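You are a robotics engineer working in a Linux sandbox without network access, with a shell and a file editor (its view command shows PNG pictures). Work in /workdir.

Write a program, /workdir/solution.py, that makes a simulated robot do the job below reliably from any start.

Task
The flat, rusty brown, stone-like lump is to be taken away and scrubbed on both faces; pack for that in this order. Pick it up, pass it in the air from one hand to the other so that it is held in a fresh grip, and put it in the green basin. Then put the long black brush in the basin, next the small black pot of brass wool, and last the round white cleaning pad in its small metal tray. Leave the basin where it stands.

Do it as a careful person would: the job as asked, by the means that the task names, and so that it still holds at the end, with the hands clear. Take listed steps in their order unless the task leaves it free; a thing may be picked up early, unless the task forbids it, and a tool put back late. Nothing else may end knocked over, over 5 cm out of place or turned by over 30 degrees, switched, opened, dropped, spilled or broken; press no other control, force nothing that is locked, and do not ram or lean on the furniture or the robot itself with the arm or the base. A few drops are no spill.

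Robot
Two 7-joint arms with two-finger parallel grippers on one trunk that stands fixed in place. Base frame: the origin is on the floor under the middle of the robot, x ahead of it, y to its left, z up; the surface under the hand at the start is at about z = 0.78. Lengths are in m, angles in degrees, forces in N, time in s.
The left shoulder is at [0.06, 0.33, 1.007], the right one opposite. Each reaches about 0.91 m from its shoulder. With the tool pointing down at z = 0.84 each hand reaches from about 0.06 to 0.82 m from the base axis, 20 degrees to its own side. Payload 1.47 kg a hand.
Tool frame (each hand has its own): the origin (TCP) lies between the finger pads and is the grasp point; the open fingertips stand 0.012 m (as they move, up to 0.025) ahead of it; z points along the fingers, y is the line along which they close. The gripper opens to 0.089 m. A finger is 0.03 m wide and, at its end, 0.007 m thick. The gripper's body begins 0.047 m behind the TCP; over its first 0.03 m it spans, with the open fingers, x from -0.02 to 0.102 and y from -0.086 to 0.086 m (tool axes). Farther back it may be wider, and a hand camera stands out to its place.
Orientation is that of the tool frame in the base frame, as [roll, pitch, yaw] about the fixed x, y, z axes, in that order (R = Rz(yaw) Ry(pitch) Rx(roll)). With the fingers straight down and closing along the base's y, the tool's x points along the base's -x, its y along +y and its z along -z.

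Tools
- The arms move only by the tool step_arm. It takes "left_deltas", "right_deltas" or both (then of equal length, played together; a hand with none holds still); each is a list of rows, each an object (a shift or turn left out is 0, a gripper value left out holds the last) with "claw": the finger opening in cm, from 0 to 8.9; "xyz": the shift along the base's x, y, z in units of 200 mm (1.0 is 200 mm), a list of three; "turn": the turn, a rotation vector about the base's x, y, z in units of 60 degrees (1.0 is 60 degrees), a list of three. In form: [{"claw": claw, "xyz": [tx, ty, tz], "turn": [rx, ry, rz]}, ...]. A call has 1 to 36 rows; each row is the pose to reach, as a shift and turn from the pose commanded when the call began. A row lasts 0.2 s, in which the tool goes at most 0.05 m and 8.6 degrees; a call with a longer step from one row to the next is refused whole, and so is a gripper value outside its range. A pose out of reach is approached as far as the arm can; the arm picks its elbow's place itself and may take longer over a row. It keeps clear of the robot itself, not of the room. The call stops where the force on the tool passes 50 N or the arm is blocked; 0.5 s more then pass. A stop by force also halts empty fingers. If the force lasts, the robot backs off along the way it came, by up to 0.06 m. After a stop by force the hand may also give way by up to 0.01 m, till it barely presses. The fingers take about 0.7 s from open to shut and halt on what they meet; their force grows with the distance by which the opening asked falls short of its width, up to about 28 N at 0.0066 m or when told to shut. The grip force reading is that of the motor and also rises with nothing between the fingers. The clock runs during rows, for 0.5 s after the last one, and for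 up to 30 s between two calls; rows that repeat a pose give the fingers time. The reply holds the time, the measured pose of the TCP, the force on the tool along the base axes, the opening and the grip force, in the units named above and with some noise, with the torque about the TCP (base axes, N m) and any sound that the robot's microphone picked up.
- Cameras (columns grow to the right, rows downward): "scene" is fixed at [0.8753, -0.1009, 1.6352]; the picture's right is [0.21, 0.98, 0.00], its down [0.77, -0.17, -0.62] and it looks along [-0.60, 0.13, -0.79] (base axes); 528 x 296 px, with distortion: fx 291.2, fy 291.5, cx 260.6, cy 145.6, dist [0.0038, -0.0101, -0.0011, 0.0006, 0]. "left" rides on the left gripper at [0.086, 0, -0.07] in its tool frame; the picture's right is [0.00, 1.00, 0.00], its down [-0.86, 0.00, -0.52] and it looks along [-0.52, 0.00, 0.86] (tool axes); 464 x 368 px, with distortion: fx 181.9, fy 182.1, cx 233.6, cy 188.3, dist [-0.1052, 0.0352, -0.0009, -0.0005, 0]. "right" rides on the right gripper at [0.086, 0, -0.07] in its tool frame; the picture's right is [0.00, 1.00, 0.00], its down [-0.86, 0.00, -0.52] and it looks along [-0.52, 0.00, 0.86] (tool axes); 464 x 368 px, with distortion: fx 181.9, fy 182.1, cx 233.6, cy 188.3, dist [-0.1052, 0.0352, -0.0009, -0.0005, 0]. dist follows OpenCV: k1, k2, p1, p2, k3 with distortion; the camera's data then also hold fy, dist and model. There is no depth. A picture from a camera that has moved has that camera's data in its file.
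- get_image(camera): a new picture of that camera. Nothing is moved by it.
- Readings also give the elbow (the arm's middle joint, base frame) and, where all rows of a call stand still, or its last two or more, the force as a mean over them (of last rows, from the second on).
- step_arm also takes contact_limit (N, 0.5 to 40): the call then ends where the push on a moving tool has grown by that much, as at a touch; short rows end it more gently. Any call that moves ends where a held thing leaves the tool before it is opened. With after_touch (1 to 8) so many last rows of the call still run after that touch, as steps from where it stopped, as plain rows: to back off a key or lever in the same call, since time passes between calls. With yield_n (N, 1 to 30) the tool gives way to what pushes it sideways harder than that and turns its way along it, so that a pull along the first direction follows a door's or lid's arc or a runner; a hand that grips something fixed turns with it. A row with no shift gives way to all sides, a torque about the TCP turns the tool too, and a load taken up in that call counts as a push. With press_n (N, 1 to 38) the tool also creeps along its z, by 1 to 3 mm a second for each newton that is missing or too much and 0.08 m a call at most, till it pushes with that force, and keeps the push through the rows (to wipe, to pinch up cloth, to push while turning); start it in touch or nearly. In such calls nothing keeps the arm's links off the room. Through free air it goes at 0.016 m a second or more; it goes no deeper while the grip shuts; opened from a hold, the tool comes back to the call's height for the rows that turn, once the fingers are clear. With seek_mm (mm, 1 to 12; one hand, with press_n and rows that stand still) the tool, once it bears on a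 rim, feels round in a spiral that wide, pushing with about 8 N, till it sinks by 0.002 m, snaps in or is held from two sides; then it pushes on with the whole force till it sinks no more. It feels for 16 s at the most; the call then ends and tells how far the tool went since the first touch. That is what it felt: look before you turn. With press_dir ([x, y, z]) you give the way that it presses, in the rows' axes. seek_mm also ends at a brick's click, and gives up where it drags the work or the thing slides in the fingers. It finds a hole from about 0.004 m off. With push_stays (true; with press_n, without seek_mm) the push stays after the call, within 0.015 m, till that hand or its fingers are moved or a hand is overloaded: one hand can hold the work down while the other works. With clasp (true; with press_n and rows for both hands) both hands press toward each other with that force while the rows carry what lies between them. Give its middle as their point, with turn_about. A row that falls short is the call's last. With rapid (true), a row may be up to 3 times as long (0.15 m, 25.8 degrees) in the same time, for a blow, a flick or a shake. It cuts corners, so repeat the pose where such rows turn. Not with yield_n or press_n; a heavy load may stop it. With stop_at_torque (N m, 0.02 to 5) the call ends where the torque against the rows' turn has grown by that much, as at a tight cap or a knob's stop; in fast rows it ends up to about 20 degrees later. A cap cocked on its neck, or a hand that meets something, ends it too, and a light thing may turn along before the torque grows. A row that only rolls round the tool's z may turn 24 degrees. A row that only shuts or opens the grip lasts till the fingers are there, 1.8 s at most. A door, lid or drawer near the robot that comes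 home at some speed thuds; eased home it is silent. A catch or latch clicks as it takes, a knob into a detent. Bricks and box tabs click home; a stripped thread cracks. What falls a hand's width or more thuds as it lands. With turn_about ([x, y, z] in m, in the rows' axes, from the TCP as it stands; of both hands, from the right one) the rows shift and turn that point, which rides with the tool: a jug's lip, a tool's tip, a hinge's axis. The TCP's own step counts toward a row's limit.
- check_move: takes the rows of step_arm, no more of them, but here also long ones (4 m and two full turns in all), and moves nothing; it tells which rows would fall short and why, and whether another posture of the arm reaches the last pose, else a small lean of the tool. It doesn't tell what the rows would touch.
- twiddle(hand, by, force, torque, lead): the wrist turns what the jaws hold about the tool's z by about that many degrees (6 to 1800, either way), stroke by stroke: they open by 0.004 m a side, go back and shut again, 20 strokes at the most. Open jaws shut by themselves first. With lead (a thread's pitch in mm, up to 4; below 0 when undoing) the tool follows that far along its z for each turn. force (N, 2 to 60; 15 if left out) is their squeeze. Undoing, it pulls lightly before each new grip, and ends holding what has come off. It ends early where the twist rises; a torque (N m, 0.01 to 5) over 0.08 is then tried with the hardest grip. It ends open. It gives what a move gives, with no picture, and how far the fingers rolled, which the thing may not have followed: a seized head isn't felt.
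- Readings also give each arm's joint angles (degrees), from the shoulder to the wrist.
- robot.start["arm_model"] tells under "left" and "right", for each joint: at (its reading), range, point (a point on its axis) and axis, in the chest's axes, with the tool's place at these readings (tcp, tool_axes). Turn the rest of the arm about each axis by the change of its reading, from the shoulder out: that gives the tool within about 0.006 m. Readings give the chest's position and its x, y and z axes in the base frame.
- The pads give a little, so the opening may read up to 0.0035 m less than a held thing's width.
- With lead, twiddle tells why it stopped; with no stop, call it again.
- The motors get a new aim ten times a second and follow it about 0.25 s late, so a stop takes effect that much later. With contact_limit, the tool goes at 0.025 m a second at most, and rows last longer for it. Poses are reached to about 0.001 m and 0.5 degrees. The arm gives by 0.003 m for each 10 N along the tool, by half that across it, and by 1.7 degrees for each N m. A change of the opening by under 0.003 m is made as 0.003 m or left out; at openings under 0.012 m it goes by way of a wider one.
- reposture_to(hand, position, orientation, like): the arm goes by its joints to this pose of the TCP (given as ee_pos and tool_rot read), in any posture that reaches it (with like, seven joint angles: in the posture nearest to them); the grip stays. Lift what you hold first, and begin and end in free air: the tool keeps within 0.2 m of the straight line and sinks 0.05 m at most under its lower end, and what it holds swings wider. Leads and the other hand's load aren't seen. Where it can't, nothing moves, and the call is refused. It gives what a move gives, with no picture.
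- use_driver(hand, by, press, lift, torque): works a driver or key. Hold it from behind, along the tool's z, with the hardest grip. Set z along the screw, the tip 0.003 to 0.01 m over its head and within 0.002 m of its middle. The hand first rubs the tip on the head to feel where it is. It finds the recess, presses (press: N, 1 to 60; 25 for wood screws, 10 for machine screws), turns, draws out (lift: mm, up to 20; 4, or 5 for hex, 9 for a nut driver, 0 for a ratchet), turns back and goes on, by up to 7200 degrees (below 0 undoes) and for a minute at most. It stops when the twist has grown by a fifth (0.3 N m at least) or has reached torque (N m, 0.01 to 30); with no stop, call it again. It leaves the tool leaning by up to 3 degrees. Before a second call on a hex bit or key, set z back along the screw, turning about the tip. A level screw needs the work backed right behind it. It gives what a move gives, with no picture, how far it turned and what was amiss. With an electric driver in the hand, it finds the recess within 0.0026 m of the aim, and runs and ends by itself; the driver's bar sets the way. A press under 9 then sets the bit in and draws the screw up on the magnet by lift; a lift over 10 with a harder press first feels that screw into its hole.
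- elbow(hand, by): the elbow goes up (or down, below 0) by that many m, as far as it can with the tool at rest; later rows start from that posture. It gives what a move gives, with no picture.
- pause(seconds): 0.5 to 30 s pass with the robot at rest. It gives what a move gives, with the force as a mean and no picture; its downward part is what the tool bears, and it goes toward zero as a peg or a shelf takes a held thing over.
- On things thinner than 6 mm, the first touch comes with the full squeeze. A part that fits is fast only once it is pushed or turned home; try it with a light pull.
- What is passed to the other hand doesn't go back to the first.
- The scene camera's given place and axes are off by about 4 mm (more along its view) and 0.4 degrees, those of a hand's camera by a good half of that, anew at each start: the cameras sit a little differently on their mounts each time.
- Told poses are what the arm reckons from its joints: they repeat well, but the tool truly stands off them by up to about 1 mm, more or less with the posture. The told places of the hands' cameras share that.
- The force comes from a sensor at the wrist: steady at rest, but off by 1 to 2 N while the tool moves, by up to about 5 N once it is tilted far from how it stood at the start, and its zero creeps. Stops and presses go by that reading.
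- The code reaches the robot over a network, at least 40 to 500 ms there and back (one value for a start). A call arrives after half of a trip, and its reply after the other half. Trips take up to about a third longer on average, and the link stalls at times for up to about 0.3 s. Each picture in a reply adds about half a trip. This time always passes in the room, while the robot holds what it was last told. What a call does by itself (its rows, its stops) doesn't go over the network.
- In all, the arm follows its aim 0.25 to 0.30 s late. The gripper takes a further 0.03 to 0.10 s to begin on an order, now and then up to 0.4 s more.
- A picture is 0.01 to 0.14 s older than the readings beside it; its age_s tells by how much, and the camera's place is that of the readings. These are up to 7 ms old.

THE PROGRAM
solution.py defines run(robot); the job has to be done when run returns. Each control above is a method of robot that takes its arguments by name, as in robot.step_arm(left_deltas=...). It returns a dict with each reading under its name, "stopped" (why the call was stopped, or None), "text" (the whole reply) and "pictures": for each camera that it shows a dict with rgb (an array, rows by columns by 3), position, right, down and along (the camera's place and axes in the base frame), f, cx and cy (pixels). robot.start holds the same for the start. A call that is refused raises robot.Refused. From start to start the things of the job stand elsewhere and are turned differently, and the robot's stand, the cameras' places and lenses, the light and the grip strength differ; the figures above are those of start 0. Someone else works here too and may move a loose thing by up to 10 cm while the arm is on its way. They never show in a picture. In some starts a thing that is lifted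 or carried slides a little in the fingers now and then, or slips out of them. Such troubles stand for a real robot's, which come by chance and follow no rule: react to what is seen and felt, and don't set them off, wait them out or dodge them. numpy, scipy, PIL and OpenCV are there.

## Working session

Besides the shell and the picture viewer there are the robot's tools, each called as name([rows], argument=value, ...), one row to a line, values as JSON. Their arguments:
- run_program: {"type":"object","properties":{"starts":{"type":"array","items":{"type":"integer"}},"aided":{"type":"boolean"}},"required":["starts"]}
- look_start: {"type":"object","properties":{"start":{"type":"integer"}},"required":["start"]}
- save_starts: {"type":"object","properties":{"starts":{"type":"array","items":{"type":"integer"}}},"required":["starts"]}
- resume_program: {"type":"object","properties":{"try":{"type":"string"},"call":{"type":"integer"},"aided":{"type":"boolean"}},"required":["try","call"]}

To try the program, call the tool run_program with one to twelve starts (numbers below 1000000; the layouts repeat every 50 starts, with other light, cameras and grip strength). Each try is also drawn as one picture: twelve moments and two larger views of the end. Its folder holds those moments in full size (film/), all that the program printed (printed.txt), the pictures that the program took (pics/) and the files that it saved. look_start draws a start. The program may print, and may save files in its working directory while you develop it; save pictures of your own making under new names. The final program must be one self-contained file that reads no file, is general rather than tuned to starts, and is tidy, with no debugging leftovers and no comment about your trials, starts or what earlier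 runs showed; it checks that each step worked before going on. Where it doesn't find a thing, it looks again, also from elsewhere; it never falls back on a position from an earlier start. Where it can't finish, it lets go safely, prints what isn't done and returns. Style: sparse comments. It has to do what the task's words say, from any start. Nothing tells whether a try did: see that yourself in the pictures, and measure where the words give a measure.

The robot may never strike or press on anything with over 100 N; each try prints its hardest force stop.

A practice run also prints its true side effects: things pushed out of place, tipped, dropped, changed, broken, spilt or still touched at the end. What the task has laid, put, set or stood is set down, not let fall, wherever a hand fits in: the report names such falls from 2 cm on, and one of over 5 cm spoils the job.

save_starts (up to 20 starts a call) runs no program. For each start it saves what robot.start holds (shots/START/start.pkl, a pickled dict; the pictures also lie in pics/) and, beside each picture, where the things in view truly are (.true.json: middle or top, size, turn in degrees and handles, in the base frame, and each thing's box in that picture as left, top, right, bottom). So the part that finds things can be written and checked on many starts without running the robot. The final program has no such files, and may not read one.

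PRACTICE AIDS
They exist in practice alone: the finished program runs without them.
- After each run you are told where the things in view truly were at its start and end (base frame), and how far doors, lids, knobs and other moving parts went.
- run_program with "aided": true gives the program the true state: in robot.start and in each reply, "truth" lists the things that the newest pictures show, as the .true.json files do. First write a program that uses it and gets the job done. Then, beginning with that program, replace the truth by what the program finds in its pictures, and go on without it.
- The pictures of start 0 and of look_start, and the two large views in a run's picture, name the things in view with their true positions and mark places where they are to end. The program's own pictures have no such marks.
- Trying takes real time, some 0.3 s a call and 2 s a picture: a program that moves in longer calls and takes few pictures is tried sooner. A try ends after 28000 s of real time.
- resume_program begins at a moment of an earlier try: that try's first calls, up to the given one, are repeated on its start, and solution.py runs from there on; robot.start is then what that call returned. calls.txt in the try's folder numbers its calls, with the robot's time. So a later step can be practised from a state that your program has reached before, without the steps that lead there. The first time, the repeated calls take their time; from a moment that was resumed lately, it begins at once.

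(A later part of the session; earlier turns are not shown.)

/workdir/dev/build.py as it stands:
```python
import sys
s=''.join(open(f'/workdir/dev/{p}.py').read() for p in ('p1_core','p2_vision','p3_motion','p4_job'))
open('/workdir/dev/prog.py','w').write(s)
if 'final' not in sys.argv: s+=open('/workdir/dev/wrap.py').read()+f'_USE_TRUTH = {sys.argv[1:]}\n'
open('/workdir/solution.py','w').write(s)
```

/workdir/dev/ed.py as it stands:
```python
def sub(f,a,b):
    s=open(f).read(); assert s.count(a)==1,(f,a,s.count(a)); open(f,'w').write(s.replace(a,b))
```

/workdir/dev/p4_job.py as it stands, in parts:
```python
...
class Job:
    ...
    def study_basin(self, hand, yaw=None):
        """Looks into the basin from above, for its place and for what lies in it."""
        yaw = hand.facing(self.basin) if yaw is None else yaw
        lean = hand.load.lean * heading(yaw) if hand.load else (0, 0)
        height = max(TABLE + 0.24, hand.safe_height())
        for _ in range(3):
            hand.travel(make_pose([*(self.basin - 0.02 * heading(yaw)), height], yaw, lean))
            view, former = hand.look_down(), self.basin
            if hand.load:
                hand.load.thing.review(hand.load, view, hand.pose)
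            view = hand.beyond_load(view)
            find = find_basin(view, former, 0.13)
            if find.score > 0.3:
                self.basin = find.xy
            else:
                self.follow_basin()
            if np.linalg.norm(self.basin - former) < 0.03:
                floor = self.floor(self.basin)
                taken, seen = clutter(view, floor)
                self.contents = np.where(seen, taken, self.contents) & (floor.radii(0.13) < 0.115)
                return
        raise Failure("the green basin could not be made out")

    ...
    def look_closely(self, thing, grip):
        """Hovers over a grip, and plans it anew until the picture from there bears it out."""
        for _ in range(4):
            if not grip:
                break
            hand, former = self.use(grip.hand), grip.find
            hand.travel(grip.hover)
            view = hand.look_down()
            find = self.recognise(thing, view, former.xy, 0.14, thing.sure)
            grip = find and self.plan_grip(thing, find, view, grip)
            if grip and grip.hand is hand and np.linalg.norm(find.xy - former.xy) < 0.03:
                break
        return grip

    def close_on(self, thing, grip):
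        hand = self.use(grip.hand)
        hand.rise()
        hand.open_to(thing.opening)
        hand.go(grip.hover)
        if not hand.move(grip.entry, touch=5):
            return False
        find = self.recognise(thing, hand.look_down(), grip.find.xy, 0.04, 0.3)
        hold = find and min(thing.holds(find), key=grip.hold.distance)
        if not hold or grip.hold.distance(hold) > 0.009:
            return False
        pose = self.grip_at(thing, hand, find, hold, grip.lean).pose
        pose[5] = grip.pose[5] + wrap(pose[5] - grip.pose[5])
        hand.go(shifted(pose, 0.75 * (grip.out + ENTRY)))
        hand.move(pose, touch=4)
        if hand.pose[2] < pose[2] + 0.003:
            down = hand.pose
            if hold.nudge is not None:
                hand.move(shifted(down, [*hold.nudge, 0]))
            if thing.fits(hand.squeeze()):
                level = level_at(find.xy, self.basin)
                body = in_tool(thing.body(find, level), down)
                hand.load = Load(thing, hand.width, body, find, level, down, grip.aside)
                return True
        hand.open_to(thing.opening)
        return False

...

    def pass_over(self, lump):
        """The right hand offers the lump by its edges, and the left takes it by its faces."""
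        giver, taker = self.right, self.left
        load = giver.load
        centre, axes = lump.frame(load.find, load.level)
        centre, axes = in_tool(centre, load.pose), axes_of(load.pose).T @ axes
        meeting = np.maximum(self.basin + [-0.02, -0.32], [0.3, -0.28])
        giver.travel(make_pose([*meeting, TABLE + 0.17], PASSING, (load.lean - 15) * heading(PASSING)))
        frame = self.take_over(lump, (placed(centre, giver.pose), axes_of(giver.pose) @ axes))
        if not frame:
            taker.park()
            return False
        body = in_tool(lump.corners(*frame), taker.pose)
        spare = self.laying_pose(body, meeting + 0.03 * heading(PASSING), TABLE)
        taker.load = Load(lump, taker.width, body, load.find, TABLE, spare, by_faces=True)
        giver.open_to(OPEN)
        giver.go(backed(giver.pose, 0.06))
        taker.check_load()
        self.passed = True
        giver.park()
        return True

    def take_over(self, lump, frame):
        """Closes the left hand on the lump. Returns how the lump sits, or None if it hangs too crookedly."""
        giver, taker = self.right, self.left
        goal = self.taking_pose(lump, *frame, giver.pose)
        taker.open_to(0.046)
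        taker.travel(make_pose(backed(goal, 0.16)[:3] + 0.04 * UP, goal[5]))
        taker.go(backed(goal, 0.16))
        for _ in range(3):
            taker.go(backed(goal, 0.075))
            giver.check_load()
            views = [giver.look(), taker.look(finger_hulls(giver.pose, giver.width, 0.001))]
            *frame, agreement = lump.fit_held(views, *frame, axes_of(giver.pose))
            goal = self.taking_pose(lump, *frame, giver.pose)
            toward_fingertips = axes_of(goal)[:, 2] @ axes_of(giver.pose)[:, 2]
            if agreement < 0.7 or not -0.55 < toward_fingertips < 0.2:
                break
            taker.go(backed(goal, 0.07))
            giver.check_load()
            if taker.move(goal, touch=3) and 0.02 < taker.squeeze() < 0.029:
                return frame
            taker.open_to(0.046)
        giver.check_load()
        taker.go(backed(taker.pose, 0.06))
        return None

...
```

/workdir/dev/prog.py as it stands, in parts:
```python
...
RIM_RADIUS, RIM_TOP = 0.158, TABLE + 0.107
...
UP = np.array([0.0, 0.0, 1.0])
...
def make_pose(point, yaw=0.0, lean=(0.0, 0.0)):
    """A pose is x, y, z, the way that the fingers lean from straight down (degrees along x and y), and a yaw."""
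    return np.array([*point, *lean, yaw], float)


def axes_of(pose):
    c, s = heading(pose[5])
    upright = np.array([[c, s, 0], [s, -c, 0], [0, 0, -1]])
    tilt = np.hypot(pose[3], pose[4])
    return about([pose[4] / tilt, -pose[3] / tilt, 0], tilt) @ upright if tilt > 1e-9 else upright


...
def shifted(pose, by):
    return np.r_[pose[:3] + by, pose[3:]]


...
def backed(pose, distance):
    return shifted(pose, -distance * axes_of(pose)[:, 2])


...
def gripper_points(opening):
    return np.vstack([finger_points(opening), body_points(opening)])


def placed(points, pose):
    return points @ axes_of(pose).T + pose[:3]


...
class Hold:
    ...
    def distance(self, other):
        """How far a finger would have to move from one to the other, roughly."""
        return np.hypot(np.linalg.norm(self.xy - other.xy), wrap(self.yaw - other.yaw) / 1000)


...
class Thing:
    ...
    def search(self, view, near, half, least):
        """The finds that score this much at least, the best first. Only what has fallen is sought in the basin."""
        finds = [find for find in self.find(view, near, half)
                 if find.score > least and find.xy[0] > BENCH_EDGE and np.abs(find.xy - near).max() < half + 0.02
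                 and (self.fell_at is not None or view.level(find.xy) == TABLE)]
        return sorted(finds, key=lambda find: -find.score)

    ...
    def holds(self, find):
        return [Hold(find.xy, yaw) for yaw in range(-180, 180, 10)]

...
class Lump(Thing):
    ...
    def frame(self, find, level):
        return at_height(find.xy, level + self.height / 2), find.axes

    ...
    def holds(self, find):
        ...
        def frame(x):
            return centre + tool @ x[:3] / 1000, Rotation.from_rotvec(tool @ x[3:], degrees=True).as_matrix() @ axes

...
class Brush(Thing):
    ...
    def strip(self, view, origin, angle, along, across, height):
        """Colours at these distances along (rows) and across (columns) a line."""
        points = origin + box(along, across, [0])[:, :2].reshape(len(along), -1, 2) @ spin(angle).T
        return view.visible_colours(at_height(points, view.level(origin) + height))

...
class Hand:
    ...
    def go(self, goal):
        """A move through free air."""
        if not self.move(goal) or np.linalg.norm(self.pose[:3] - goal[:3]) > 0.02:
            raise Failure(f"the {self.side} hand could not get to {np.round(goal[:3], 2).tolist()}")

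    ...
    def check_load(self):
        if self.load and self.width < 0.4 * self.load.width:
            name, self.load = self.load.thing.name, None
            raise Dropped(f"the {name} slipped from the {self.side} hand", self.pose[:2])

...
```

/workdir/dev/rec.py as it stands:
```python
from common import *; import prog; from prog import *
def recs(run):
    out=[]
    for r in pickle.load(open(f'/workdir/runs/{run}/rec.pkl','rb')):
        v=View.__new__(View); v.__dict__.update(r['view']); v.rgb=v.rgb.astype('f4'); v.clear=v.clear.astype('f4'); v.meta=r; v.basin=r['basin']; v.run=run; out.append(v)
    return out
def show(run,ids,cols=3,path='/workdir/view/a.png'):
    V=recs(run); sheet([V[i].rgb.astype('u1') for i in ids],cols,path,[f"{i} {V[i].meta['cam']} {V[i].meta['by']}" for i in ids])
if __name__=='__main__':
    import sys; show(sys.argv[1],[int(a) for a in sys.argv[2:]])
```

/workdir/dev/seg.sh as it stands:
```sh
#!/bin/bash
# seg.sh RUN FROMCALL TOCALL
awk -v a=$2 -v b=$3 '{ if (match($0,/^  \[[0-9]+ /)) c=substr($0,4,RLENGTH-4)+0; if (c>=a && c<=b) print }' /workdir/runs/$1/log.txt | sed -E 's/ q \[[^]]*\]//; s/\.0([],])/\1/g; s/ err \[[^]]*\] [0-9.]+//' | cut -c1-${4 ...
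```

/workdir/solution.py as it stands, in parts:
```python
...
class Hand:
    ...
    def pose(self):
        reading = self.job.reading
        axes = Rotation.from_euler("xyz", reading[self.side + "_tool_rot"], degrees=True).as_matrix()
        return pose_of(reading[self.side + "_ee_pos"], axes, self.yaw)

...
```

```bash
cd /workdir/runs; for d in 02[4-9]_* 03*_*; do awk -v d=$d '/^CLOSE_ON/{f=1;next} f&&/^  find /{print d, $0; f=0} /^(PICK|PUT|PASS)/{f=0}' $d/log.txt; done | python -c "
import sys,re
n=0
for l in sys.stdin:
    n+=1
    m=re.search(r'score ([0-9.]+).*ERR \[([^,]*), ([^]]*)\] yaw ([-0-9.]+)',l)
    if not m: print('??',l.strip()); continue
    s,ex,ey,y=map(float,m.groups())
    if s<0.55 or abs(ex)>5 or abs(ey)>5 or (('brush' in l or 'lump' in l) and abs(y)>6): print(l.strip())
print(n)"; cd ../dev; ./seg.sh 032_start376 46 75 220; python rec.py 032_start376 10 11
```

```text
?? 024_start105   find rusty lump pic 4 none [0.435, -0.308, 0.792]
024_start115   find black brush pic 11 score 0.49 [0.62, -0.017] ang 94 roll 0 ERR [0.4, -2.0] yaw 0.1 tilt 0
?? 024_start115   find cleaning pad pic 22 none [0.557, 0.152, 0.787]
?? 024_start116   find rusty lump pic 4 none [0.254, -0.096, 0.792]
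025_start124   find black brush pic 11 score 0.49 [0.62, -0.015] ang 94 roll 0 ERR [0.2, -0.3] yaw 0.1 tilt 0
025_start125   find black brush pic 11 score 0.50 [0.621, -0.066] ang 94 roll 0 ERR [1.4, -1.2] yaw 0.4 tilt 0
025_start125   find black brush pic 23 score 0.48 [0.714, -0.186] ang 5 roll -90 ERR [248.1, -195.3] yaw -74.0 tilt 174
025_start125   find black brush pic 29 score 0.50 [0.747, -0.192] ang 356 roll -90 ERR [281.2, -201.3] yaw -83.0 tilt 174
025_start126   find black brush pic 11 score 0.49 [0.621, -0.017] ang 94 roll 0 ERR [0.6, -2.3] yaw 0.2 tilt 0
025_start126   find pot of brass wool pic 23 score 0.60 [0.395, 0.137] ang 0 roll 0.0 ERR [3.4, 9.2] yaw -178.0 tilt 23
025_start129   find black brush pic 11 score 0.47 [0.62, -0.066] ang 94 roll 0 ERR [0.5, -1.3] yaw -0.1 tilt 0
?? 025_start129   find black brush pic 14 none [0.32, 0.022, 0.805]
?? 025_start129   find black brush pic 17 none [0.32, 0.022, 0.805]
025_start129   find black brush pic 19 score 0.32 [0.321, 0.01] ang 149 roll 0 ERR [1.3, -12.1] yaw -173.9 tilt 176
?? 025_start129   find black brush pic 21 none [0.32, 0.022, 0.805]
?? 025_start129   find black brush pic 23 none [0.32, 0.022, 0.805]
025_start129   find black brush pic 25 score 0.35 [0.368, -0.017] ang 327 roll 0 ERR [48.2, -39.0] yaw 4.3 tilt 176
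025_start129   find black brush pic 27 score 0.69 [0.322, 0.017] ang 319 roll 0 ERR [2.1, -5.3] yaw -4.4 tilt 176
025_start129   find black brush pic 31 score 0.45 [0.292, 0.044] ang 138 roll 0 ERR [-28.2, 22.0] yaw 174.5 tilt 176
?? 025_start129   find black brush pic 35 none [0.32, 0.022, 0.805]
?? 025_start129   find black brush pic 38 none [0.32, 0.022, 0.805]
025_start130   find black brush pic 14 score 1.00 [0.409, 0.109] ang 305 roll 90 ERR [8.1, 2.3] yaw 0.3 tilt 90
026_start131   find black brush pic 21 score 0.50 [0.494, -0.352] ang 252 roll 0 ERR [-1.1, 0.3] yaw -0.5 tilt 0
026_start132   find black brush pic 14 score 0.47 [0.67, 0.033] ang 95 roll 0 ERR [-0.3, -2.4] yaw 0.9 tilt 0
026_start133   find black brush pic 21 score 1.00 [0.343, 0.182] ang 214 roll 90 ERR [4.4, -5.4] yaw -0.0 tilt 90
026_start134   find black brush pic 19 score 0.62 [0.647, 0.011] ang 65 roll 180 ERR [2.7, 9.8] yaw 0.6 tilt 0
027_start109   find black brush pic 11 score 0.44 [0.609, -0.072] ang 276 roll 0 ERR [5.8, -49.0] yaw -179.7 tilt 0
?? 027_start121   find rusty lump pic 4 none [0.304, -0.36, 0.792]
027_start121   find black brush pic 14 score 0.50 [0.621, -0.014] ang 94 roll 0 ERR [0.9, 0.7] yaw 0.1 tilt 0
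?? 027_start122   find black brush pic 11 none [0.643, 0.052, 0.789]
027_start122   find black brush pic 18 score 0.50 [0.645, 0.053] ang 87 roll 0 ERR [1.6, 0.7] yaw -0.1 tilt 0
028_start107   find black brush pic 11 score 0.48 [0.621, 0.035] ang 94 roll 0 ERR [1.3, -0.1] yaw 0.4 tilt 0
028_start109   find black brush pic 11 score 0.49 [0.629, -0.04] ang 91 roll 0 ERR [-0.4, -2.0] yaw 0.2 tilt 0
028_start120   find black brush pic 11 score 0.49 [0.633, 0.019] ang 89 roll 0 ERR [1.5, -1.0] yaw 0.4 tilt 0
?? 028_start122   find black brush pic 11 none [0.642, 0.015, 0.789]
028_start135   find black brush pic 11 score 0.44 [0.621, 0.034] ang 94 roll 0 ERR [1.0, -1.1] yaw 0.2 tilt 0
028_start138   find black brush pic 11 score 0.49 [0.622, -0.015] ang 94 roll 0 ERR [2.5, -0.1] yaw 0.3 tilt 0
028_start140   find black brush pic 11 score 0.47 [0.621, 0.034] ang 95 roll 0 ERR [1.3, -1.1] yaw 0.7 tilt 0
028_start141   find black brush pic 15 score 0.34 [0.319, 0.015] ang 184 roll 0 ERR [28.9, 73.6] yaw -14.4 tilt 0
028_start141   find black brush pic 25 score 0.77 [0.283, 0.06] ang 171 roll 0 ERR [-7.1, 119.1] yaw -27.5 tilt 0
028_start141   find black brush pic 27 score 0.50 [0.29, -0.059] ang 198 roll 0 ERR [0.2, 0.2] yaw 0.4 tilt 0
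?? 029_start204   find black brush pic 15 none [0.419, -0.32, 0.789]
029_start204   find black brush pic 17 score 0.32 [0.421, -0.32] ang 57 roll 0 ERR [1.6, -0.2] yaw 0.0 tilt 0
?? 029_start213   find black brush pic 12 none [0.657, -0.11, 0.789]
?? 029_start213   find black brush pic 14 none [0.657, -0.11, 0.789]
?? 029_start213   find black brush pic 16 none [0.657, -0.11, 0.789]
?? 029_start213   find black brush pic 20 none [0.657, -0.11, 0.789]
029_start219   find black brush pic 11 score 0.49 [0.671, 0.033] ang 94 roll 0 ERR [0.7, -2.1] yaw 0.2 tilt 0
029_start227   find black brush pic 11 score 0.49 [0.67, -0.017] ang 94 roll 0 ERR [-0.2, -2.2] yaw 0.2 tilt 0
029_start231   find black brush pic 12 score 0.50 [0.495, -0.35] ang 252 roll 0 ERR [-0.2, 1.7] yaw -0.6 tilt 0
?? 029_start241   find black brush pic 12 none [0.376, -0.073, 0.789]
029_start245   find black brush pic 11 score 0.49 [0.67, -0.015] ang 94 roll 0 ERR [0.3, -0.2] yaw 0.1 tilt 0
029_start246   find black brush pic 14 score 0.49 [0.67, -0.015] ang 94 roll 0 ERR [-0.3, -0.3] yaw 0.1 tilt 0
029_start247   find black brush pic 11 score 0.49 [0.621, 0.035] ang 94 roll 0 ERR [1.4, -0.2] yaw 0.3 tilt 0
029_start248   find black brush pic 14 score 0.49 [0.622, -0.014] ang 94 roll 0 ERR [1.9, 0.7] yaw 0.2 tilt 0
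029_start249   find black brush pic 11 score 0.46 [0.671, -0.015] ang 94 roll 0 ERR [0.9, -0.3] yaw 0.4 tilt 0
?? 029_start249   find cleaning pad pic 21 none [0.635, 0.127, 0.787]
030_start309   find black brush pic 13 score 0.70 [0.63, -0.045] ang 91 roll 0 ERR [0.7, -7.0] yaw 0.5 tilt 0
?? 030_start313   find cleaning pad pic 21 none [0.545, 0.111, 0.787]
?? 030_start327   find rusty lump pic 4 none [0.375, -0.072, 0.792]
?? 030_start331   find rusty lump pic 4 none [0.402, -0.145, 0.792]
?? 030_start342   find black brush pic 14 none [0.328, -0.31, 0.789]
030_start342   find black brush pic 17 score 0.70 [0.336, -0.309] ang 16 roll 180 ERR [8.5, 1.3] yaw -179.0 tilt 0
?? 031_start352   find black brush pic 11 none [0.63, 0.013, 0.789]
?? 031_start359   find pot of brass wool pic 16 none [0.555, 0.052, 0.795]
?? 032_start368   find cleaning pad pic 21 none [0.558, 0.117, 0.787]
032_start375   find black brush pic 11 score 0.40 [0.644, -0.022] ang 277 roll 0 ERR [-1.4, 24.8] yaw -176.6 tilt 0
032_start376   find black brush pic 11 score 0.31 [0.623, -0.003] ang 276 roll 0 ERR [1.3, -33.0] yaw -177.0 tilt 0
?? 032_start379   find rusty lump pic 4 none [0.392, -0.126, 0.792]
476
  [48 137s] l [0.619, 0.022, 0.935] [0, -0, -85]  w 0.0888 F [0.4, -0.1, 0]  
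  pic 10 left look_closely call 49
  find black brush pic 10 score 0.99 [0.62, -0.015] ang 94 roll 0 ERR [0.2, -0] yaw -0.2 tilt 0
  grip ('left', [0.618, 0.021, 0.805], [0, -0, -86], False)
CLOSE_ON black brush
  [51 142s] l [0.618, 0.021, 0.935] [0, -0, -86]  w 0.0204 F [0.3, -0.5, -0.4]  
  MOVED call 52 flux brush [0.62, -0.015, 0.789] -> [0.622, 0.03, 0.789] d 0.045 yaw 94.0 -> 93.0 tilt 0
  [52 148s] l [0.618, 0.021, 0.845] [0, -0, -86] T w 0.0204 F [0.5, -0.7, 0] IN [-9, -5, 56] tilt 0 yaw 179 
  pic 11 left close_on call 53
  find black brush pic 11 score 0.31 [0.623, -0.003] ang 276 roll 0 ERR [1.3, -33] yaw -177.0 tilt 0
  [54 151s] l [0.62, 0.027, 0.835] [0, -0, -84]  w 0.0204 F [0.4, -0.2, -0.2] IN [-3, -2, 46] tilt 0 yaw 177 
  [55 155s] l [0.62, 0.027, 0.805] [0, -0, -84] T w 0.0204 F [0.2, -0.2, -0.4] IN [-3, -2, 17] tilt 0 yaw 177 
  squeeze left 0.012 28.1 [0.5, -0.3, -0.4]
  [58 161s] l [0.62, 0.027, 0.995] [0, 0, -84]  w 0.012 F [0.3, -0.5, -0.4] IN [-4, -0, 17] tilt 0 yaw 180 
PUT_IN_BASIN black brush
  place [0.287, 0.164, 0.81] [0, 0, -96] rel [-0.056, 0.004] room 0.008
  [59 167s] l [0.287, 0.164, 0.995] [0, 0, -96]  w 0.012 F [0.2, -0.6, -0.3] IN [-3, -0, 16] tilt 1 yaw -180 
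  pic 12 scene follow_basin call 60
  follow False
  [61 170s] l [0.287, 0.164, 0.995] [0, 0, -96]  w 0.012 F [0.1, -0.4, 0.1] IN [-3, -0, 17] tilt 0 yaw -180 
  [63 179s] l [0.287, 0.164, 0.855] [0, 0, -96] T w 0.012 F [0.1, -0.6, -0.4] IN [-3, 0, 17] tilt 1 yaw -180 
  [64 182s] l [0.287, 0.164, 0.798] [0, 0, -96] T w 0.012 F [0.8, -2.5, 0.4] IN [-4, -0, 17] tilt 1 yaw -180 stopped in row 6 (left hand): the force on the tool changed by as much
  [65 185s] l [0.287, 0.162, 0.995] [0, 0, -96]  w 0.012 F [0.3, -0.5, -0.8] IN [-4, 0, 17] tilt 1 yaw -180 
  [66 187s] l [0.342, 0.15, 1.02] [-0, -0, -96]  w 0.012 F [0.3, -0.8, -0.5] IN [-3, 0, 17] tilt 0 yaw 180 
  pic 13 left study_basin call 67
  review: swing 0 middle [30, 0, 17] ('TRUE', [-3, 0, 17], 0)
  basin [0.34, 0.13] [0, 0] taken cm2 50.32
  place [0.291, 0.164, 0.81] [0, 0, -96] rel [-0.052, 0.004] room 0.009
  [68 192s] l [0.291, 0.164, 0.995] [0, 0, -96]  w 0.012 F [0.5, -0.3, -0.7] IN [-4, 0, 17] tilt 1 yaw -180 
  pic 14 scene follow_basin call 69
  follow False
  [70 194s] l [0.291, 0.164, 0.995] [0, 0, -96]  w 0.012 F [-0.1, -0.3, -0.4] IN [-4, -0, 17] tilt 0 yaw 180 
  [72 204s] l [0.291, 0.164, 0.855] [0, 0, -96] T w 0.012 F [0, -0.4, -0.4] IN [-4, 0, 17] tilt 0 yaw 180 
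  [73 207s] l [0.291, 0.164, 0.798] [0, 0, -96] T w 0.012 F [0.8, -2.4, 0.3] IN [-4, -1, 17] tilt 0 yaw -180 stopped in row 7 (left hand): the force on the tool changed by as much
  [74 210s] l [0.291, 0.162, 0.995] [0, -0, -96]  w 0.012 F [0.5, -0.3, -0.4] IN [-4, 0, 17] tilt 0 yaw 180 
  [75 212s] l [0.342, 0.15, 1.02] [-0, -0, -96]  w 0.012 F [0.4, -0.2, -0.3] IN [-3, 0, 17] tilt 0 yaw -180 
  pic 15 left study_basin call 76
  review: swing 0 middle [30, 0, 17] ('TRUE', [-3, 0, 17], 0)
  basin [0.34, 0.13] [0, 0] taken cm2 50.480000000000004
  place [0.291, 0.164, 0.81] [0, 0, -96] rel [-0.052, 0.004] room 0.008
```

View /workdir/view/a.png

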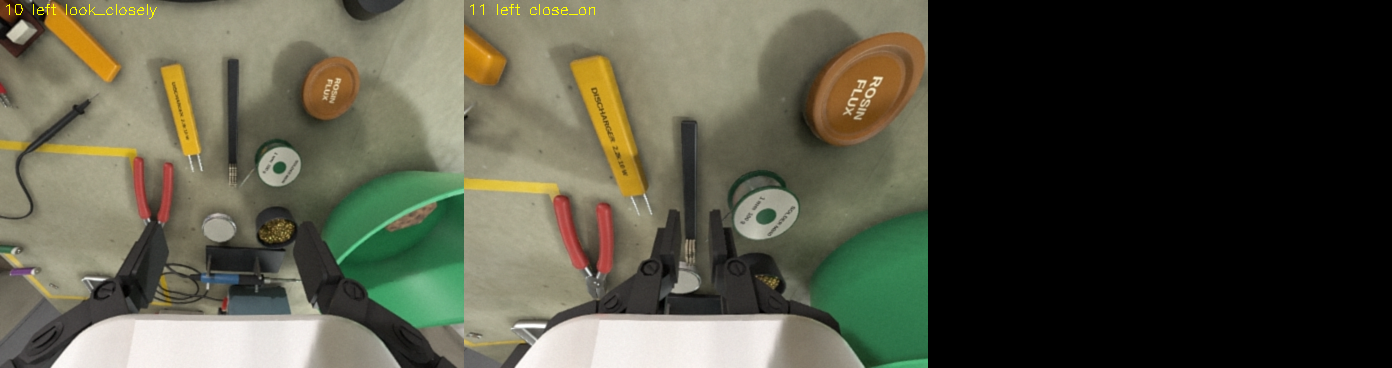

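```bash
cd /workdir/dev; ./seg.sh 032_start376 76 92 220; grep -n "basin\b.*MOVED\|MOVED.*basin" ../runs/032_start376/log.txt; ./seg.sh 032_start375 50 95 200 | grep -v "^  pic"
```

```text
  [77 217s] l [0.291, 0.164, 0.995] [0, 0, -96]  w 0.012 F [0.1, -0.4, -0.5] IN [-3, 0, 17] tilt 0 yaw -180 
  pic 16 scene follow_basin call 78
  follow False
  [79 220s] l [0.291, 0.164, 0.995] [0, 0, -96]  w 0.012 F [0.1, -0.3, -0.5] IN [-4, -0, 17] tilt 0 yaw -180 
  [81 229s] l [0.291, 0.164, 0.855] [0, 0, -96] T w 0.012 F [0.5, -0.6, -0.4] IN [-3, 0, 17] tilt 1 yaw 180 
  [82 232s] l [0.291, 0.164, 0.798] [0, 0, -96] T w 0.012 F [0.5, -2.3, 0.3] IN [-3, 0, 17] tilt 0 yaw -180 stopped in row 8 (left hand): the force on the tool changed by as much
  [84 236s] l [0.29, 0.164, 0.935] [0, 0, -96]  w 0.02 F [0, -0.5, -0.4]  
  [85 240s] l [0.324, 0.142, 1.02] [0, 0, -36]  w 0.02 F [0, -0.4, -0.8]  
  pic 17 left study_basin call 86
  basin [0.34, 0.13] [0, 0] taken cm2 67.08
  gained True 12.9
PACK pot of brass wool
PICK pot of brass wool
  pic 18 scene sightings call 87
  find pot of brass wool pic 18 score 0.98 [0.542, 0.128] ang 0 roll 0.0 ERR [1.7, -2.2] yaw -90.0 tilt 0
  grip ('left', [0.542, 0.128, 0.812], [0, 0, 10], ('ASIDE', [0.014, -0.014, 0]))
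  [88 245s] l [0.542, 0.128, 0.935] [0, 0, 10]  w 0.02 F [0.5, -0.2, -0.5]  
  pic 19 left look_closely call 89
  find pot of brass wool pic 19 score 0.99 [0.542, 0.131] ang 0 roll 0.0 ERR [1.7, 0.8] yaw -90.0 tilt 0
  grip ('left', [0.542, 0.131, 0.812], [0, 0, -0], False)
CLOSE_ON pot of brass wool
  [91 250s] l [0.542, 0.131, 0.935] [0, 0, -0]  w 0.086 F [0.6, -0.2, -0.5]  
  [92 255s] l [0.542, 0.131, 0.852] [0, 0, -0] T w 0.086 F [0, -0.5, -0.3] IN [-2, 1, 56] tilt 0 yaw 90 
  pic 20 left close_on call 93
  find pot of brass wool pic 20 score 0.94 [0.542, 0.13] ang 0 roll 0.0 ERR [1.7, -0.2] yaw -90.0 tilt 0
  [50 112s] l [0.62, -0.029, 0.935] [0, -0, -86]  w 0.0205 F [0.4, 0.1, -0.2]  
  MOVED call 51 flux brush [0.62, -0.065, 0.789] -> [0.645, -0.047, 0.789] d 0.031 yaw 94.0 -> 94.0 tilt 0
  [51 117s] l [0.62, -0.029, 0.845] [0, -0, -86] T w 0.0205 F [0.8, -0.1, -0.3] IN [19, -24, 56] tilt 0 yaw 180 
  find black brush pic 11 score 0.40 [0.644, -0.022] ang 277 roll 0 ERR [-1.4, 24.8] yaw -176.6 tilt 0
  find black brush pic 11 score 0.32 [0.648, -0.076] ang 273 roll 0 ERR [3, -29.2] yaw 178.8 tilt 0
  find black brush pic 11 score 0.30 [0.648, -0.077] ang 274 roll 0 ERR [3.1, -30.2] yaw 179.7 tilt 0
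  [53 120s] l [0.62, -0.03, 0.935] [0, 0, -86]  w 0.0205 F [0.5, -0.2, -0.2]  
  [54 122s] l [0.62, -0.029, 0.935] [0, -0, -86]  w 0.0205 F [0.5, -0.1, -0.1]  
  find black brush pic 12 score 0.96 [0.647, -0.046] ang 94 roll 0 ERR [1.6, 0.7] yaw -0.1 tilt 0
  grip ('left', [0.642, 0.017, 0.805], [0, -0, -86], False)
  [56 124s] l [0.642, 0.017, 0.935] [0, -0, -86]  w 0.0205 F [0.6, 0, -0.3]  
  find black brush pic 13 score 0.99 [0.647, -0.047] ang 94 roll 0 ERR [2, -0.4] yaw 0.2 tilt 0
  grip ('left', [0.642, 0.015, 0.805], [0, -0, -86], False)
CLOSE_ON black brush
  [58 126s] l [0.642, 0.015, 0.935] [0, -0, -86]  w 0.0205 F [0.5, 0.2, -0.1]  
  [59 131s] l [0.642, 0.015, 0.845] [0, -0, -86] T w 0.0205 F [0.7, 0, -0.3] IN [62, 2, 57] tilt 0 yaw 180 
  find black brush pic 14 score 0.70 [0.647, -0.047] ang 94 roll 0 ERR [1.5, -0.4] yaw 0.0 tilt 0
  [61 133s] l [0.642, 0.015, 0.835] [0, -0, -86]  w 0.0205 F [0.6, -0.1, -0.2] IN [62, 2, 47] tilt 0 yaw 180 
  [62 137s] l [0.642, 0.015, 0.805] [0, -0, -86] T w 0.0205 F [0.5, -0.1, 0] IN [63, 1, 16] tilt 0 yaw -180 
  squeeze left 0.0119 21.7 [0.6, -0.1, 0]
  [65 141s] l [0.642, 0.016, 0.845] [0, 0, -86]  w 0.0119 F [0.3, 0, -0.4] IN [63, 0, 16] tilt 0 yaw -180 
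  [66 144s] l [0.638, 0.018, 0.995] [0, 0, -86]  w 0.0119 F [0.2, 0, -0.6] IN [63, 0, 16] tilt 0 yaw -180 
PUT_IN_BASIN black brush
  place [0.318, 0.149, 0.809] [0, -0, -112] rel [-0.044, 0.008] room 0.009
  [67 149s] l [0.318, 0.149, 0.995] [0, -0, -112]  w 0.0119 F [0.6, -0.1, -0.3] IN [63, -0, 16] tilt 0 yaw -180 
  follow False
  [69 150s] l [0.318, 0.149, 0.995] [0, -0, -112]  w 0.0119 F [0.3, 0.1, -0.6] IN [63, -1, 15] tilt 0 yaw 180 
  [71 159s] l [0.318, 0.149, 0.854] [0, -0, -112] T w 0.0119 F [0.6, -0.1, -0.5] IN [63, -0, 16] tilt 0 yaw -180 
  [72 164s] l [0.318, 0.149, 0.797] [0, -0, -112] T w 0.0119 F [0.5, 0.3, 0.5] IN [63, -1, 16] tilt 0 yaw 180 stopped in row 20 (left hand): the force on the tool changed by as muc
  [74 167s] l [0.318, 0.149, 0.935] [0, 0, -112]  w 0.0202 F [0.6, 0, -0.3]  
  [75 171s] l [0.325, 0.095, 1.02] [0, 0, -42]  w 0.0202 F [0.5, 0, -0.7]  
  basin [0.34, 0.082] [0, 2] taken cm2 64.36
  gained True 14.7
PACK pot of brass wool
PICK pot of brass wool
  find pot of brass wool pic 17 score 0.89 [0.54, 0.083] ang 0 roll 0.0 ERR [-0.5, 2.8] yaw -90.0 tilt 0
  grip ('left', [0.54, 0.083, 0.812], [0, -0, -20], False)
  [78 174s] l [0.54, 0.083, 0.935] [0, -0, -20]  w 0.0202 F [0.4, 0, 0]  
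  find pot of brass wool pic 18 score 0.99 [0.542, 0.08] ang 0 roll 0.0 ERR [1.5, -0.3] yaw -90.0 tilt 0
  grip ('left', [0.542, 0.08, 0.812], [0, -0, -20], False)
CLOSE_ON pot of brass wool
  [81 177s] l [0.542, 0.08, 0.935] [0, -0, -20]  w 0.086 F [0.7, -0.4, -0.4]  
  [82 182s] l [0.542, 0.08, 0.852] [0, -0, -20] T w 0.086 F [0.6, -0.2, -0.5] IN [-2, -0, 57] tilt 0 yaw 110 
  find pot of brass wool pic 19 score 0.97 [0.542, 0.081] ang 0 roll 0.0 ERR [1.5, 0.8] yaw -90.0 tilt 0
  [84 184s] l [0.542, 0.081, 0.842] [0, -0, -20]  w 0.086 F [0.6, -0.2, -0.2] IN [-1, 1, 47] tilt 0 yaw 110 
  [85 187s] l [0.542, 0.081, 0.812] [0, -0, -20] T w 0.086 F [0.4, -0.3, -0.2] IN [-1, 1, 17] tilt 0 yaw 110 
  squeeze left 0.0673 21.6 [1.2, -0.1, -0.3]
  [88 192s] l [0.542, 0.081, 0.935] [-0, -0, -20]  w 0.0673 F [0.6, 0, -1.9] IN [-1, 1, 17] tilt 0 yaw 110 
PUT_IN_BASIN pot of brass wool
  place [0.375, 0.118, 0.816] [-0, -0, -72] rel [0.036, 0.036] room 0.009
  [89 197s] l [0.375, 0.118, 0.935] [-0, -0, -72]  w 0.0673 F [0.4, -0.2, -1.8] IN [-0, -0, 17] tilt 0 yaw 110 
  follow False
  [91 199s] l [0.375, 0.118, 0.935] [-0, -0, -72]  w 0.0673 F [0.6, -0.3, -1.9] IN [-1, -0, 17] tilt 0 yaw 110 
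  [92 203s] l [0.375, 0.118, 0.861] [-0, -0, -72] T w 0.0673 F [0.9, -0.3, -2] IN [-0, 0, 17] tilt 0 yaw 110 
  [93 208s] l [0.375, 0.118, 0.804] [-0, -0, -72] T w 0.0673 F [1.4, -0.1, -0.3] IN [-1, 0, 17] tilt 0 yaw 110 stopped in row 19 (left hand): the force on the tool changed by as muc
  [95 210s] l [0.376, 0.118, 0.935] [-0, 0, -72]  w 0.0756 F [0.6, -0.1, -0.6]  
```

```bash
cd /workdir/dev; cat wrap.py; cat x_fall.py; cat ed.py; ls
```

```text
# ================= development wrapper =================
import sys as _sys, pickle as _pickle, traceback as _tb, time as _time
_run = run
_WAS = {}; _REC = []; _TRUTH = {}; _LAST = {}
_NAMES = {'Lump': 'rusty scrap iron lump', 'Brush': 'flux brush', 'Pot': 'brass wool tip cleaner', 'Pad': 'alcohol pad'}
def _r(x, n=3): return np.round(np.asarray(x, float), n).tolist()
class _Proxy:
    def __init__(s, robot): s.r = robot; s.start = robot.start; s.Refused = robot.Refused; s.n = 0; s.t = 0
    def __getattr__(s, name):
        def call(**k):
            s.n += 1
            r = getattr(s.r, name)(**k)
            s.t = r.get('time', s.t)
            _LAST['now'] = {t['name']: t for t in r.get('truth', []) if 'centre' in t}
            for n, t in _LAST['now'].items():
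                old = _WAS.get(n); _WAS[n] = t; job = _LAST.get('job')
                held = job and job.to_do and n == _NAMES[type(job.to_do[0]).__name__] and (job.left.load or job.right.load)
                d = old and np.linalg.norm(np.array(t['centre']) - old['centre'])
                if old and d > 0.006 and n != 'insulation offcut' and not held and not _WAS.get(('held', n)): print(f'  MOVED call {s.n} {n} {old["centre"]} -> {t["centre"]} d {d:.3f} yaw {old.get("yaw")} -> {t.get("yaw")} tilt {t.get("tilt")}')
                _WAS['held', n] = bool(held)
            job = _LAST.get('job')
            if job and job.to_do:
                t = _LAST['now'].get(_NAMES[type(job.to_do[0]).__name__])
                for h in (job.left, job.right):
                    if not h.load: _WAS.pop(h.side, None)
                    elif t and h.side + '_ee_pos' in r:
                        ax = Rotation.from_euler('xyz', r[h.side+'_tool_rot'], degrees=True).as_matrix()
                        now = (np.array(t['centre']) - r[h.side+'_ee_pos']) @ ax * 1000
                        old = _WAS.get(h.side); _WAS[h.side] = now, t['tilt'], s.t
                        if old and np.linalg.norm(now - old[0]) > 2.2 and not k.get('contact_limit') and 'claw' not in str(k):
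                            print(f'  SLID call {s.n} t {old[2]:.0f}-{s.t:.0f} {h.side} {job.to_do[0].name} {_r(old[0],0)} -> {_r(now,0)} tilt {old[1]} -> {t["tilt"]} z {t["centre"][2]} w {r[h.side+"_gripper_width"]} {(r.get("stopped") or "")[:90]}')
            if name == 'get_image':
                _LAST['pic'] = r['pictures'][k['camera']]; _LAST['cam'] = k['camera']
                _LAST['truth'] = {t['name']: t for t in r.get('truth', []) if 'centre' in t}
                _TRUTH.update(_LAST['truth'])
            return r
        return call
def _wrap(cls, name, after=None, before=None):
    f = getattr(cls, name)
    def g(*a, **k):
        if before: before(*a, **k)
        r = f(*a, **k)
        if after: after(r, *a, **k)
        return r
    setattr(cls, name, g)
def _caller(skip=()):
    return [f.name for f in _tb.extract_stack() if f.name not in ('g', '_caller', '_seen', '<lambda>', 'look', 'scene', 'look_down')][-1]
def _seen(view, obj, *a, **k):
    view.id = len(_REC); view.truth = _LAST['truth']; job = _LAST['job']
    _REC.append(dict(view=dict(view.__dict__, rgb=view.rgb.astype('u1'), clear=view.clear.astype('u1')), cam=_LAST['cam'], by=_caller(), thing=type(job.to_do[0]).__name__ if job.to_do else None,
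                     known=dict(_TRUTH), left=job.left.pose, right=job.right.pose, widths=(job.left.width, job.right.width), basin=job.basin, call=job.robot.n))
    print(f'  pic {view.id} {_LAST["cam"]} {_REC[-1]["by"]} call {job.robot.n}')
def _moved(r, h, goal, touch=None):
    R = h.job.reading; e = h.pose - goal; x = ''
    t = h.job.to_do and _LAST.get('now', {}).get(_NAMES[type(h.job.to_do[0]).__name__])
    if t and np.linalg.norm(t['centre']-h.pose[:3]) < 0.1: x = f"IN {_r(in_tool(np.array(t['centre']), h.pose)*1000,0)} tilt {t['tilt']} yaw {wrap(t['yaw']-h.pose[5]):.0f}"
    print(f'  [{h.job.robot.n} {R["time"]:.0f}s] {h.side[0]} {_r(goal[:3])} {_r(goal[3:],0)} {"T" if touch else ""} err {_r(e[:3]*1000,1)} {np.abs(e[3:]).max():.1f} w {h.width} q {_r(R[h.side+"_joint angles"],0)} F {R[h.side+"_contact_force"]} {x} {(r or "")[:70]}')
def _found(r, thing, view, near, half, least):
    t = view.truth.get(_NAMES[type(thing).__name__])
    for f in r[:3]:
        print(f'  find {thing.name} pic {view.id} score {f.score:.2f} {_r(f.xy)} ang {f.angle:.0f} roll {f.roll}', t and f'ERR {_r((f.xy-t["centre"][:2])*1000,1)} yaw {wrap(f.angle-t["yaw"]):.1f} tilt {t["tilt"]}')
    if not r: print(f'  find {thing.name} pic {view.id} none', t and t['centre'])
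def _true_find(thing, view, near, half):
    t = view.truth.get(_NAMES[type(thing).__name__])
    if not t or np.abs(np.array(t['centre'][:2]) - near).max() > half: return []
    return [Find(1.0, np.array(t['centre'][:2]), t['yaw'] if isinstance(thing, Brush) else 0.0)]
def run(robot):
    out = _sys.stdout; _sys.stdout = open('log.txt', 'w'); t0 = _time.process_time()
    for cls in (Lump, Brush, Pot, Pad):
        if cls.__name__ in _USE_TRUTH: cls.find = _true_find
    _wrap(Thing, 'search', _found)
    _wrap(Job, '__init__', lambda r, job, robot: (_LAST.update(job=job), print('offsets', _r(job.left.mount.offset()*1000,1), _r(job.right.mount.offset()*1000,1), 'tints', _r(job.left.tint), _r(job.right.tint), _r(job.scene_tint))))
    _wrap(Hand, 'look', _seen); _wrap(Job, 'scene', _seen); _wrap(Hand, 'glide', _moved)
    _wrap(Hand, 'squeeze', lambda r, h: print('  squeeze', h.side, h.width, h.job.reading[h.side+'_gripper_force'], h.job.reading[h.side+'_contact_force']))
    _wrap(Hand, 'unfold', lambda r, h: print('  unfold', h.side, _r(h.pose), h.job.reading[h.side+'_joint angles']))
    _wrap(Job, 'plan_grip', lambda r, *a: print('  grip', r and (r.hand.side, _r(r.pose[:3]), _r(r.pose[3:],0), r.aside is not None and ('ASIDE', _r(r.aside)))))
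    _wrap(Job, 'plan_place', lambda r, job, *a: print('  place', _r(r.pose[:3]), _r(r.pose[3:],0), 'rel', _r(r.xy-job.basin), 'room', _r(r.room)))
    _wrap(Job, 'basin_gained', lambda r, job, th, before: print('  gained', r, round((job.contents & ~ndimage.binary_dilation(before, iterations=2)).sum()*0.04, 1)))
    _wrap(Job, 'follow_basin', lambda r, job: print('  follow', r))
    _wrap(Job, 'study_basin', lambda r, job, *a: print('  basin', _r(job.basin), 'basin' in _TRUTH and _r((job.basin-_TRUTH['basin']['centre'][:2])*1000,1), 'taken cm2', job.contents.sum()*0.04))
    _wrap(Hand, 'slip_out', lambda r, h: _moved(h.job.reading['stopped'], h, h.pose))
    def held(r, lump, views, centre, axes, tool):
        t = views[-1].truth.get(_NAMES['Lump'])
        print('  held: shift', _r((r[0]-centre)@tool*1000,1), 'turn', _r(Rotation.from_matrix(r[1]@axes.T).as_rotvec(degrees=True)@tool,1), 'agree %.2f' % r[2], t and ('ERR', _r((r[0]-t['centre'])@tool*1000,1), t['tilt'], round(np.degrees(np.arccos(r[1][2,2])))))
    _wrap(Lump, 'fit_held', held)
    def reviewed(r, b, load, view, pose):
        t = view.truth.get(_NAMES['Brush'])
        print('  review: swing', load.swing, 'middle', _r(load.body.mean(axis=0)*1000,0), t and ('TRUE', _r(in_tool(np.array(t['centre']), pose)*1000,0), t['tilt']))
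    _wrap(Brush, 'review', reviewed)
    for name in ('pack', 'pick', 'close_on', 'pass_over', 'put_in_basin', 'bring_nearer', 'slide_clear', 'put_back', 'give_up'):
        _wrap(Job, name, before=lambda job, *a, name=name: print(name.upper(), job.to_do and job.to_do[0].name))
    try: _run(_Proxy(robot))
    except Exception: _tb.print_exc(file=_sys.stdout)
    finally:
        _pickle.dump(_REC, open('rec.pkl', 'wb')); print('cpu %.0f s' % (_time.process_time()-t0), 'pics', len(_REC), 'calls', _LAST['job'].robot.n)
        _sys.stdout.close(); _sys.stdout = out
        L = open('log.txt').read().splitlines()
        print('\n'.join(l[:200] for l in L[1:] if l[0] != ' ' and not l.split()[0].isupper())[-600:])

_deliver = Job.deliver
def _fall(self, hand):
    thing = hand.load.thing
    if thing.fell_at is not None or type(thing).__name__ not in _FALL: return _deliver(self, hand)
    rng = np.random.default_rng(int(abs(self.left.tint[0]) * 1e7) % 10000 + len(self.to_do))
    hand.rise()
    if isinstance(thing, Lump):
        self.pass_over(thing); hand = self.left; hand.rise()
    goal = raised(self.plan_in_basin(hand).pose, hand.safe_height())
    share = rng.uniform(0.0, 1.0)
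    hand.go(hand.pose + share * (goal - hand.pose))
    print('FALL', thing.name, round(share, 2), _r(hand.pose), 'r', _r(np.linalg.norm(hand.pose[:2] - self.basin)))
    hand.open_to(min(OPEN, hand.width + 0.012)); self.robot.pause(seconds=1)
    print('FELL', _LAST['now'].get(_NAMES[type(thing).__name__]))
    raise Dropped('forced', hand.pose[:2])
Job.deliver = _fall
def sub(f,a,b):
    s=open(f).read(); assert s.count(a)==1,(f,a,s.count(a)); open(f,'w').write(s.replace(a,b))
bak1
bak2
bak3
bak4
bak5
bak6
base0.py
brushc.pkl
build.py
common.py
data.py
ed.py
ev.sh
exp1.py
fell.py
fl.sh
grip.py
inlog.py
kin.py
multi.py
o1.txt
o2.txt
old_core.py
old_p4.py
p1_core.py
p2_vision.py
p3_motion.py
p4_job.py
prog.py
reachmap.py
rec.py
seg.sh
t1.py
t10.py
t11.py
t12.py
t13.py
t14.py
t15.py
t16.py
t2.py
t3.py
t4.py
t5.py
t6.py
t7.py
t8.py
t9.py
t_cal.py
t_layout.py
t_shape.py
v1.py
v2.py
wrap.py
x_drop.py
x_fall.py
x_head.py
```

```bash
cd /workdir/dev; mkdir -p bak7; cp p?_*.py bak7/; python - <<'E'
from ed import sub
sub('p4_job.py','''        hold = find and min(thing.holds(find), key=grip.hold.distance)
        if not hold or grip.hold.distance(hold) > 0.009:
''','''        hold = find and min((h for h in thing.holds(find) if h.cost == grip.hold.cost), key=grip.hold.distance,
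                            default=None)
        if not hold or grip.hold.distance(hold) > 0.009:
''')
sub('p4_job.py','''        for _ in range(3):
            taker.go(backed(goal, 0.075))
            giver.check_load()
''','''        for _ in range(4):
            taker.go(backed(goal, 0.075))
            giver.check_load()
''')
sub('p4_job.py','''            if agreement < 0.7 or not -0.55 < toward_fingertips < 0.2:
                break
''','''            if agreement < 0.7 or toward_fingertips > 0.2 or axes_of(goal)[2, 2] > 0.3:
                break
            lift = self.lift_over_rim(goal)
            if lift.any():
                giver.go(shifted(giver.pose, lift))
                frame[0], goal = frame[0] + lift, shifted(goal, lift)
                continue
''')
sub('p4_job.py','''    def pass_over(self, lump):
''','''    def lift_over_rim(self, goal):
        """How far the lump has to go up for the hand that takes it to come in clear of the basin's rim."""
        points = np.vstack([placed(gripper_points(0.046), backed(goal, way)) for way in np.linspace(0, 0.14, 8)])
        over = np.linalg.norm(points[:, :2] - self.basin, axis=1) < RIM_RADIUS + 0.01
        room = points[over, 2].min(initial=np.inf) - RIM_TOP
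        return UP * (0.025 - room if room < 0.008 else 0)

    def pass_over(self, lump):
''')
E
cat > t17.py <<'E'
from prog import *
class J: basin=np.array([0.34,0.13])
for lean in (70,75,77,80,82,85,90,95,100,107):
    z=0.946-(lean-77)*0.0006
    for b in (0.13,0.03):
        J.basin=np.array([0.34,b]); m=np.maximum(J.basin + [-0.02, -0.32], [0.3, -0.28])
        print(lean, b, Job.lift_over_rim(J, make_pose([m[0],m[1]+0.016,z],0,(0,-lean))).round(3), end=' ')
    print()
E
python build.py; python t17.py
```

```text
70 0.13 [0. 0. 0.] 70 0.03 [0. 0. 0.] 
75 0.13 [0. 0. 0.] 75 0.03 [0. 0. 0.] 
77 0.13 [0. 0. 0.] 77 0.03 [0. 0. 0.] 
80 0.13 [0. 0. 0.] 80 0.03 [0. 0. 0.] 
82 0.13 [0.    0.    0.022] 82 0.03 [0.    0.    0.022] 
85 0.13 [0.    0.    0.031] 85 0.03 [0.    0.    0.031] 
90 0.13 [0.    0.    0.046] 90 0.03 [0.    0.    0.046] 
95 0.13 [0.    0.    0.066] 95 0.03 [0.    0.    0.066] 
100 0.13 [0.    0.    0.097] 100 0.03 [0.    0.    0.097] 
107 0.13 [0.    0.    0.146] 107 0.03 [0.    0.    0.146] 
```

```bash
cd /workdir/dev; cat > x_flat.py <<'E'

_take = Job.take_over
def _flat(self, lump, frame):
    rng = np.random.default_rng(int(abs(self.left.tint[0]) * 1e7) % 10000)
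    deg = 0 if _LAST.get('flat') else rng.uniform(12, 31); _LAST['flat'] = 1
    print('FLAT', deg)
    p = self.right.pose.copy(); p[4] -= deg
    self.right.go(p)
    return _take(self, lump, frame)
Job.take_over = _flat
E
python build.py && cat x_flat.py >> ../solution.py
```

```text
(no output)
```

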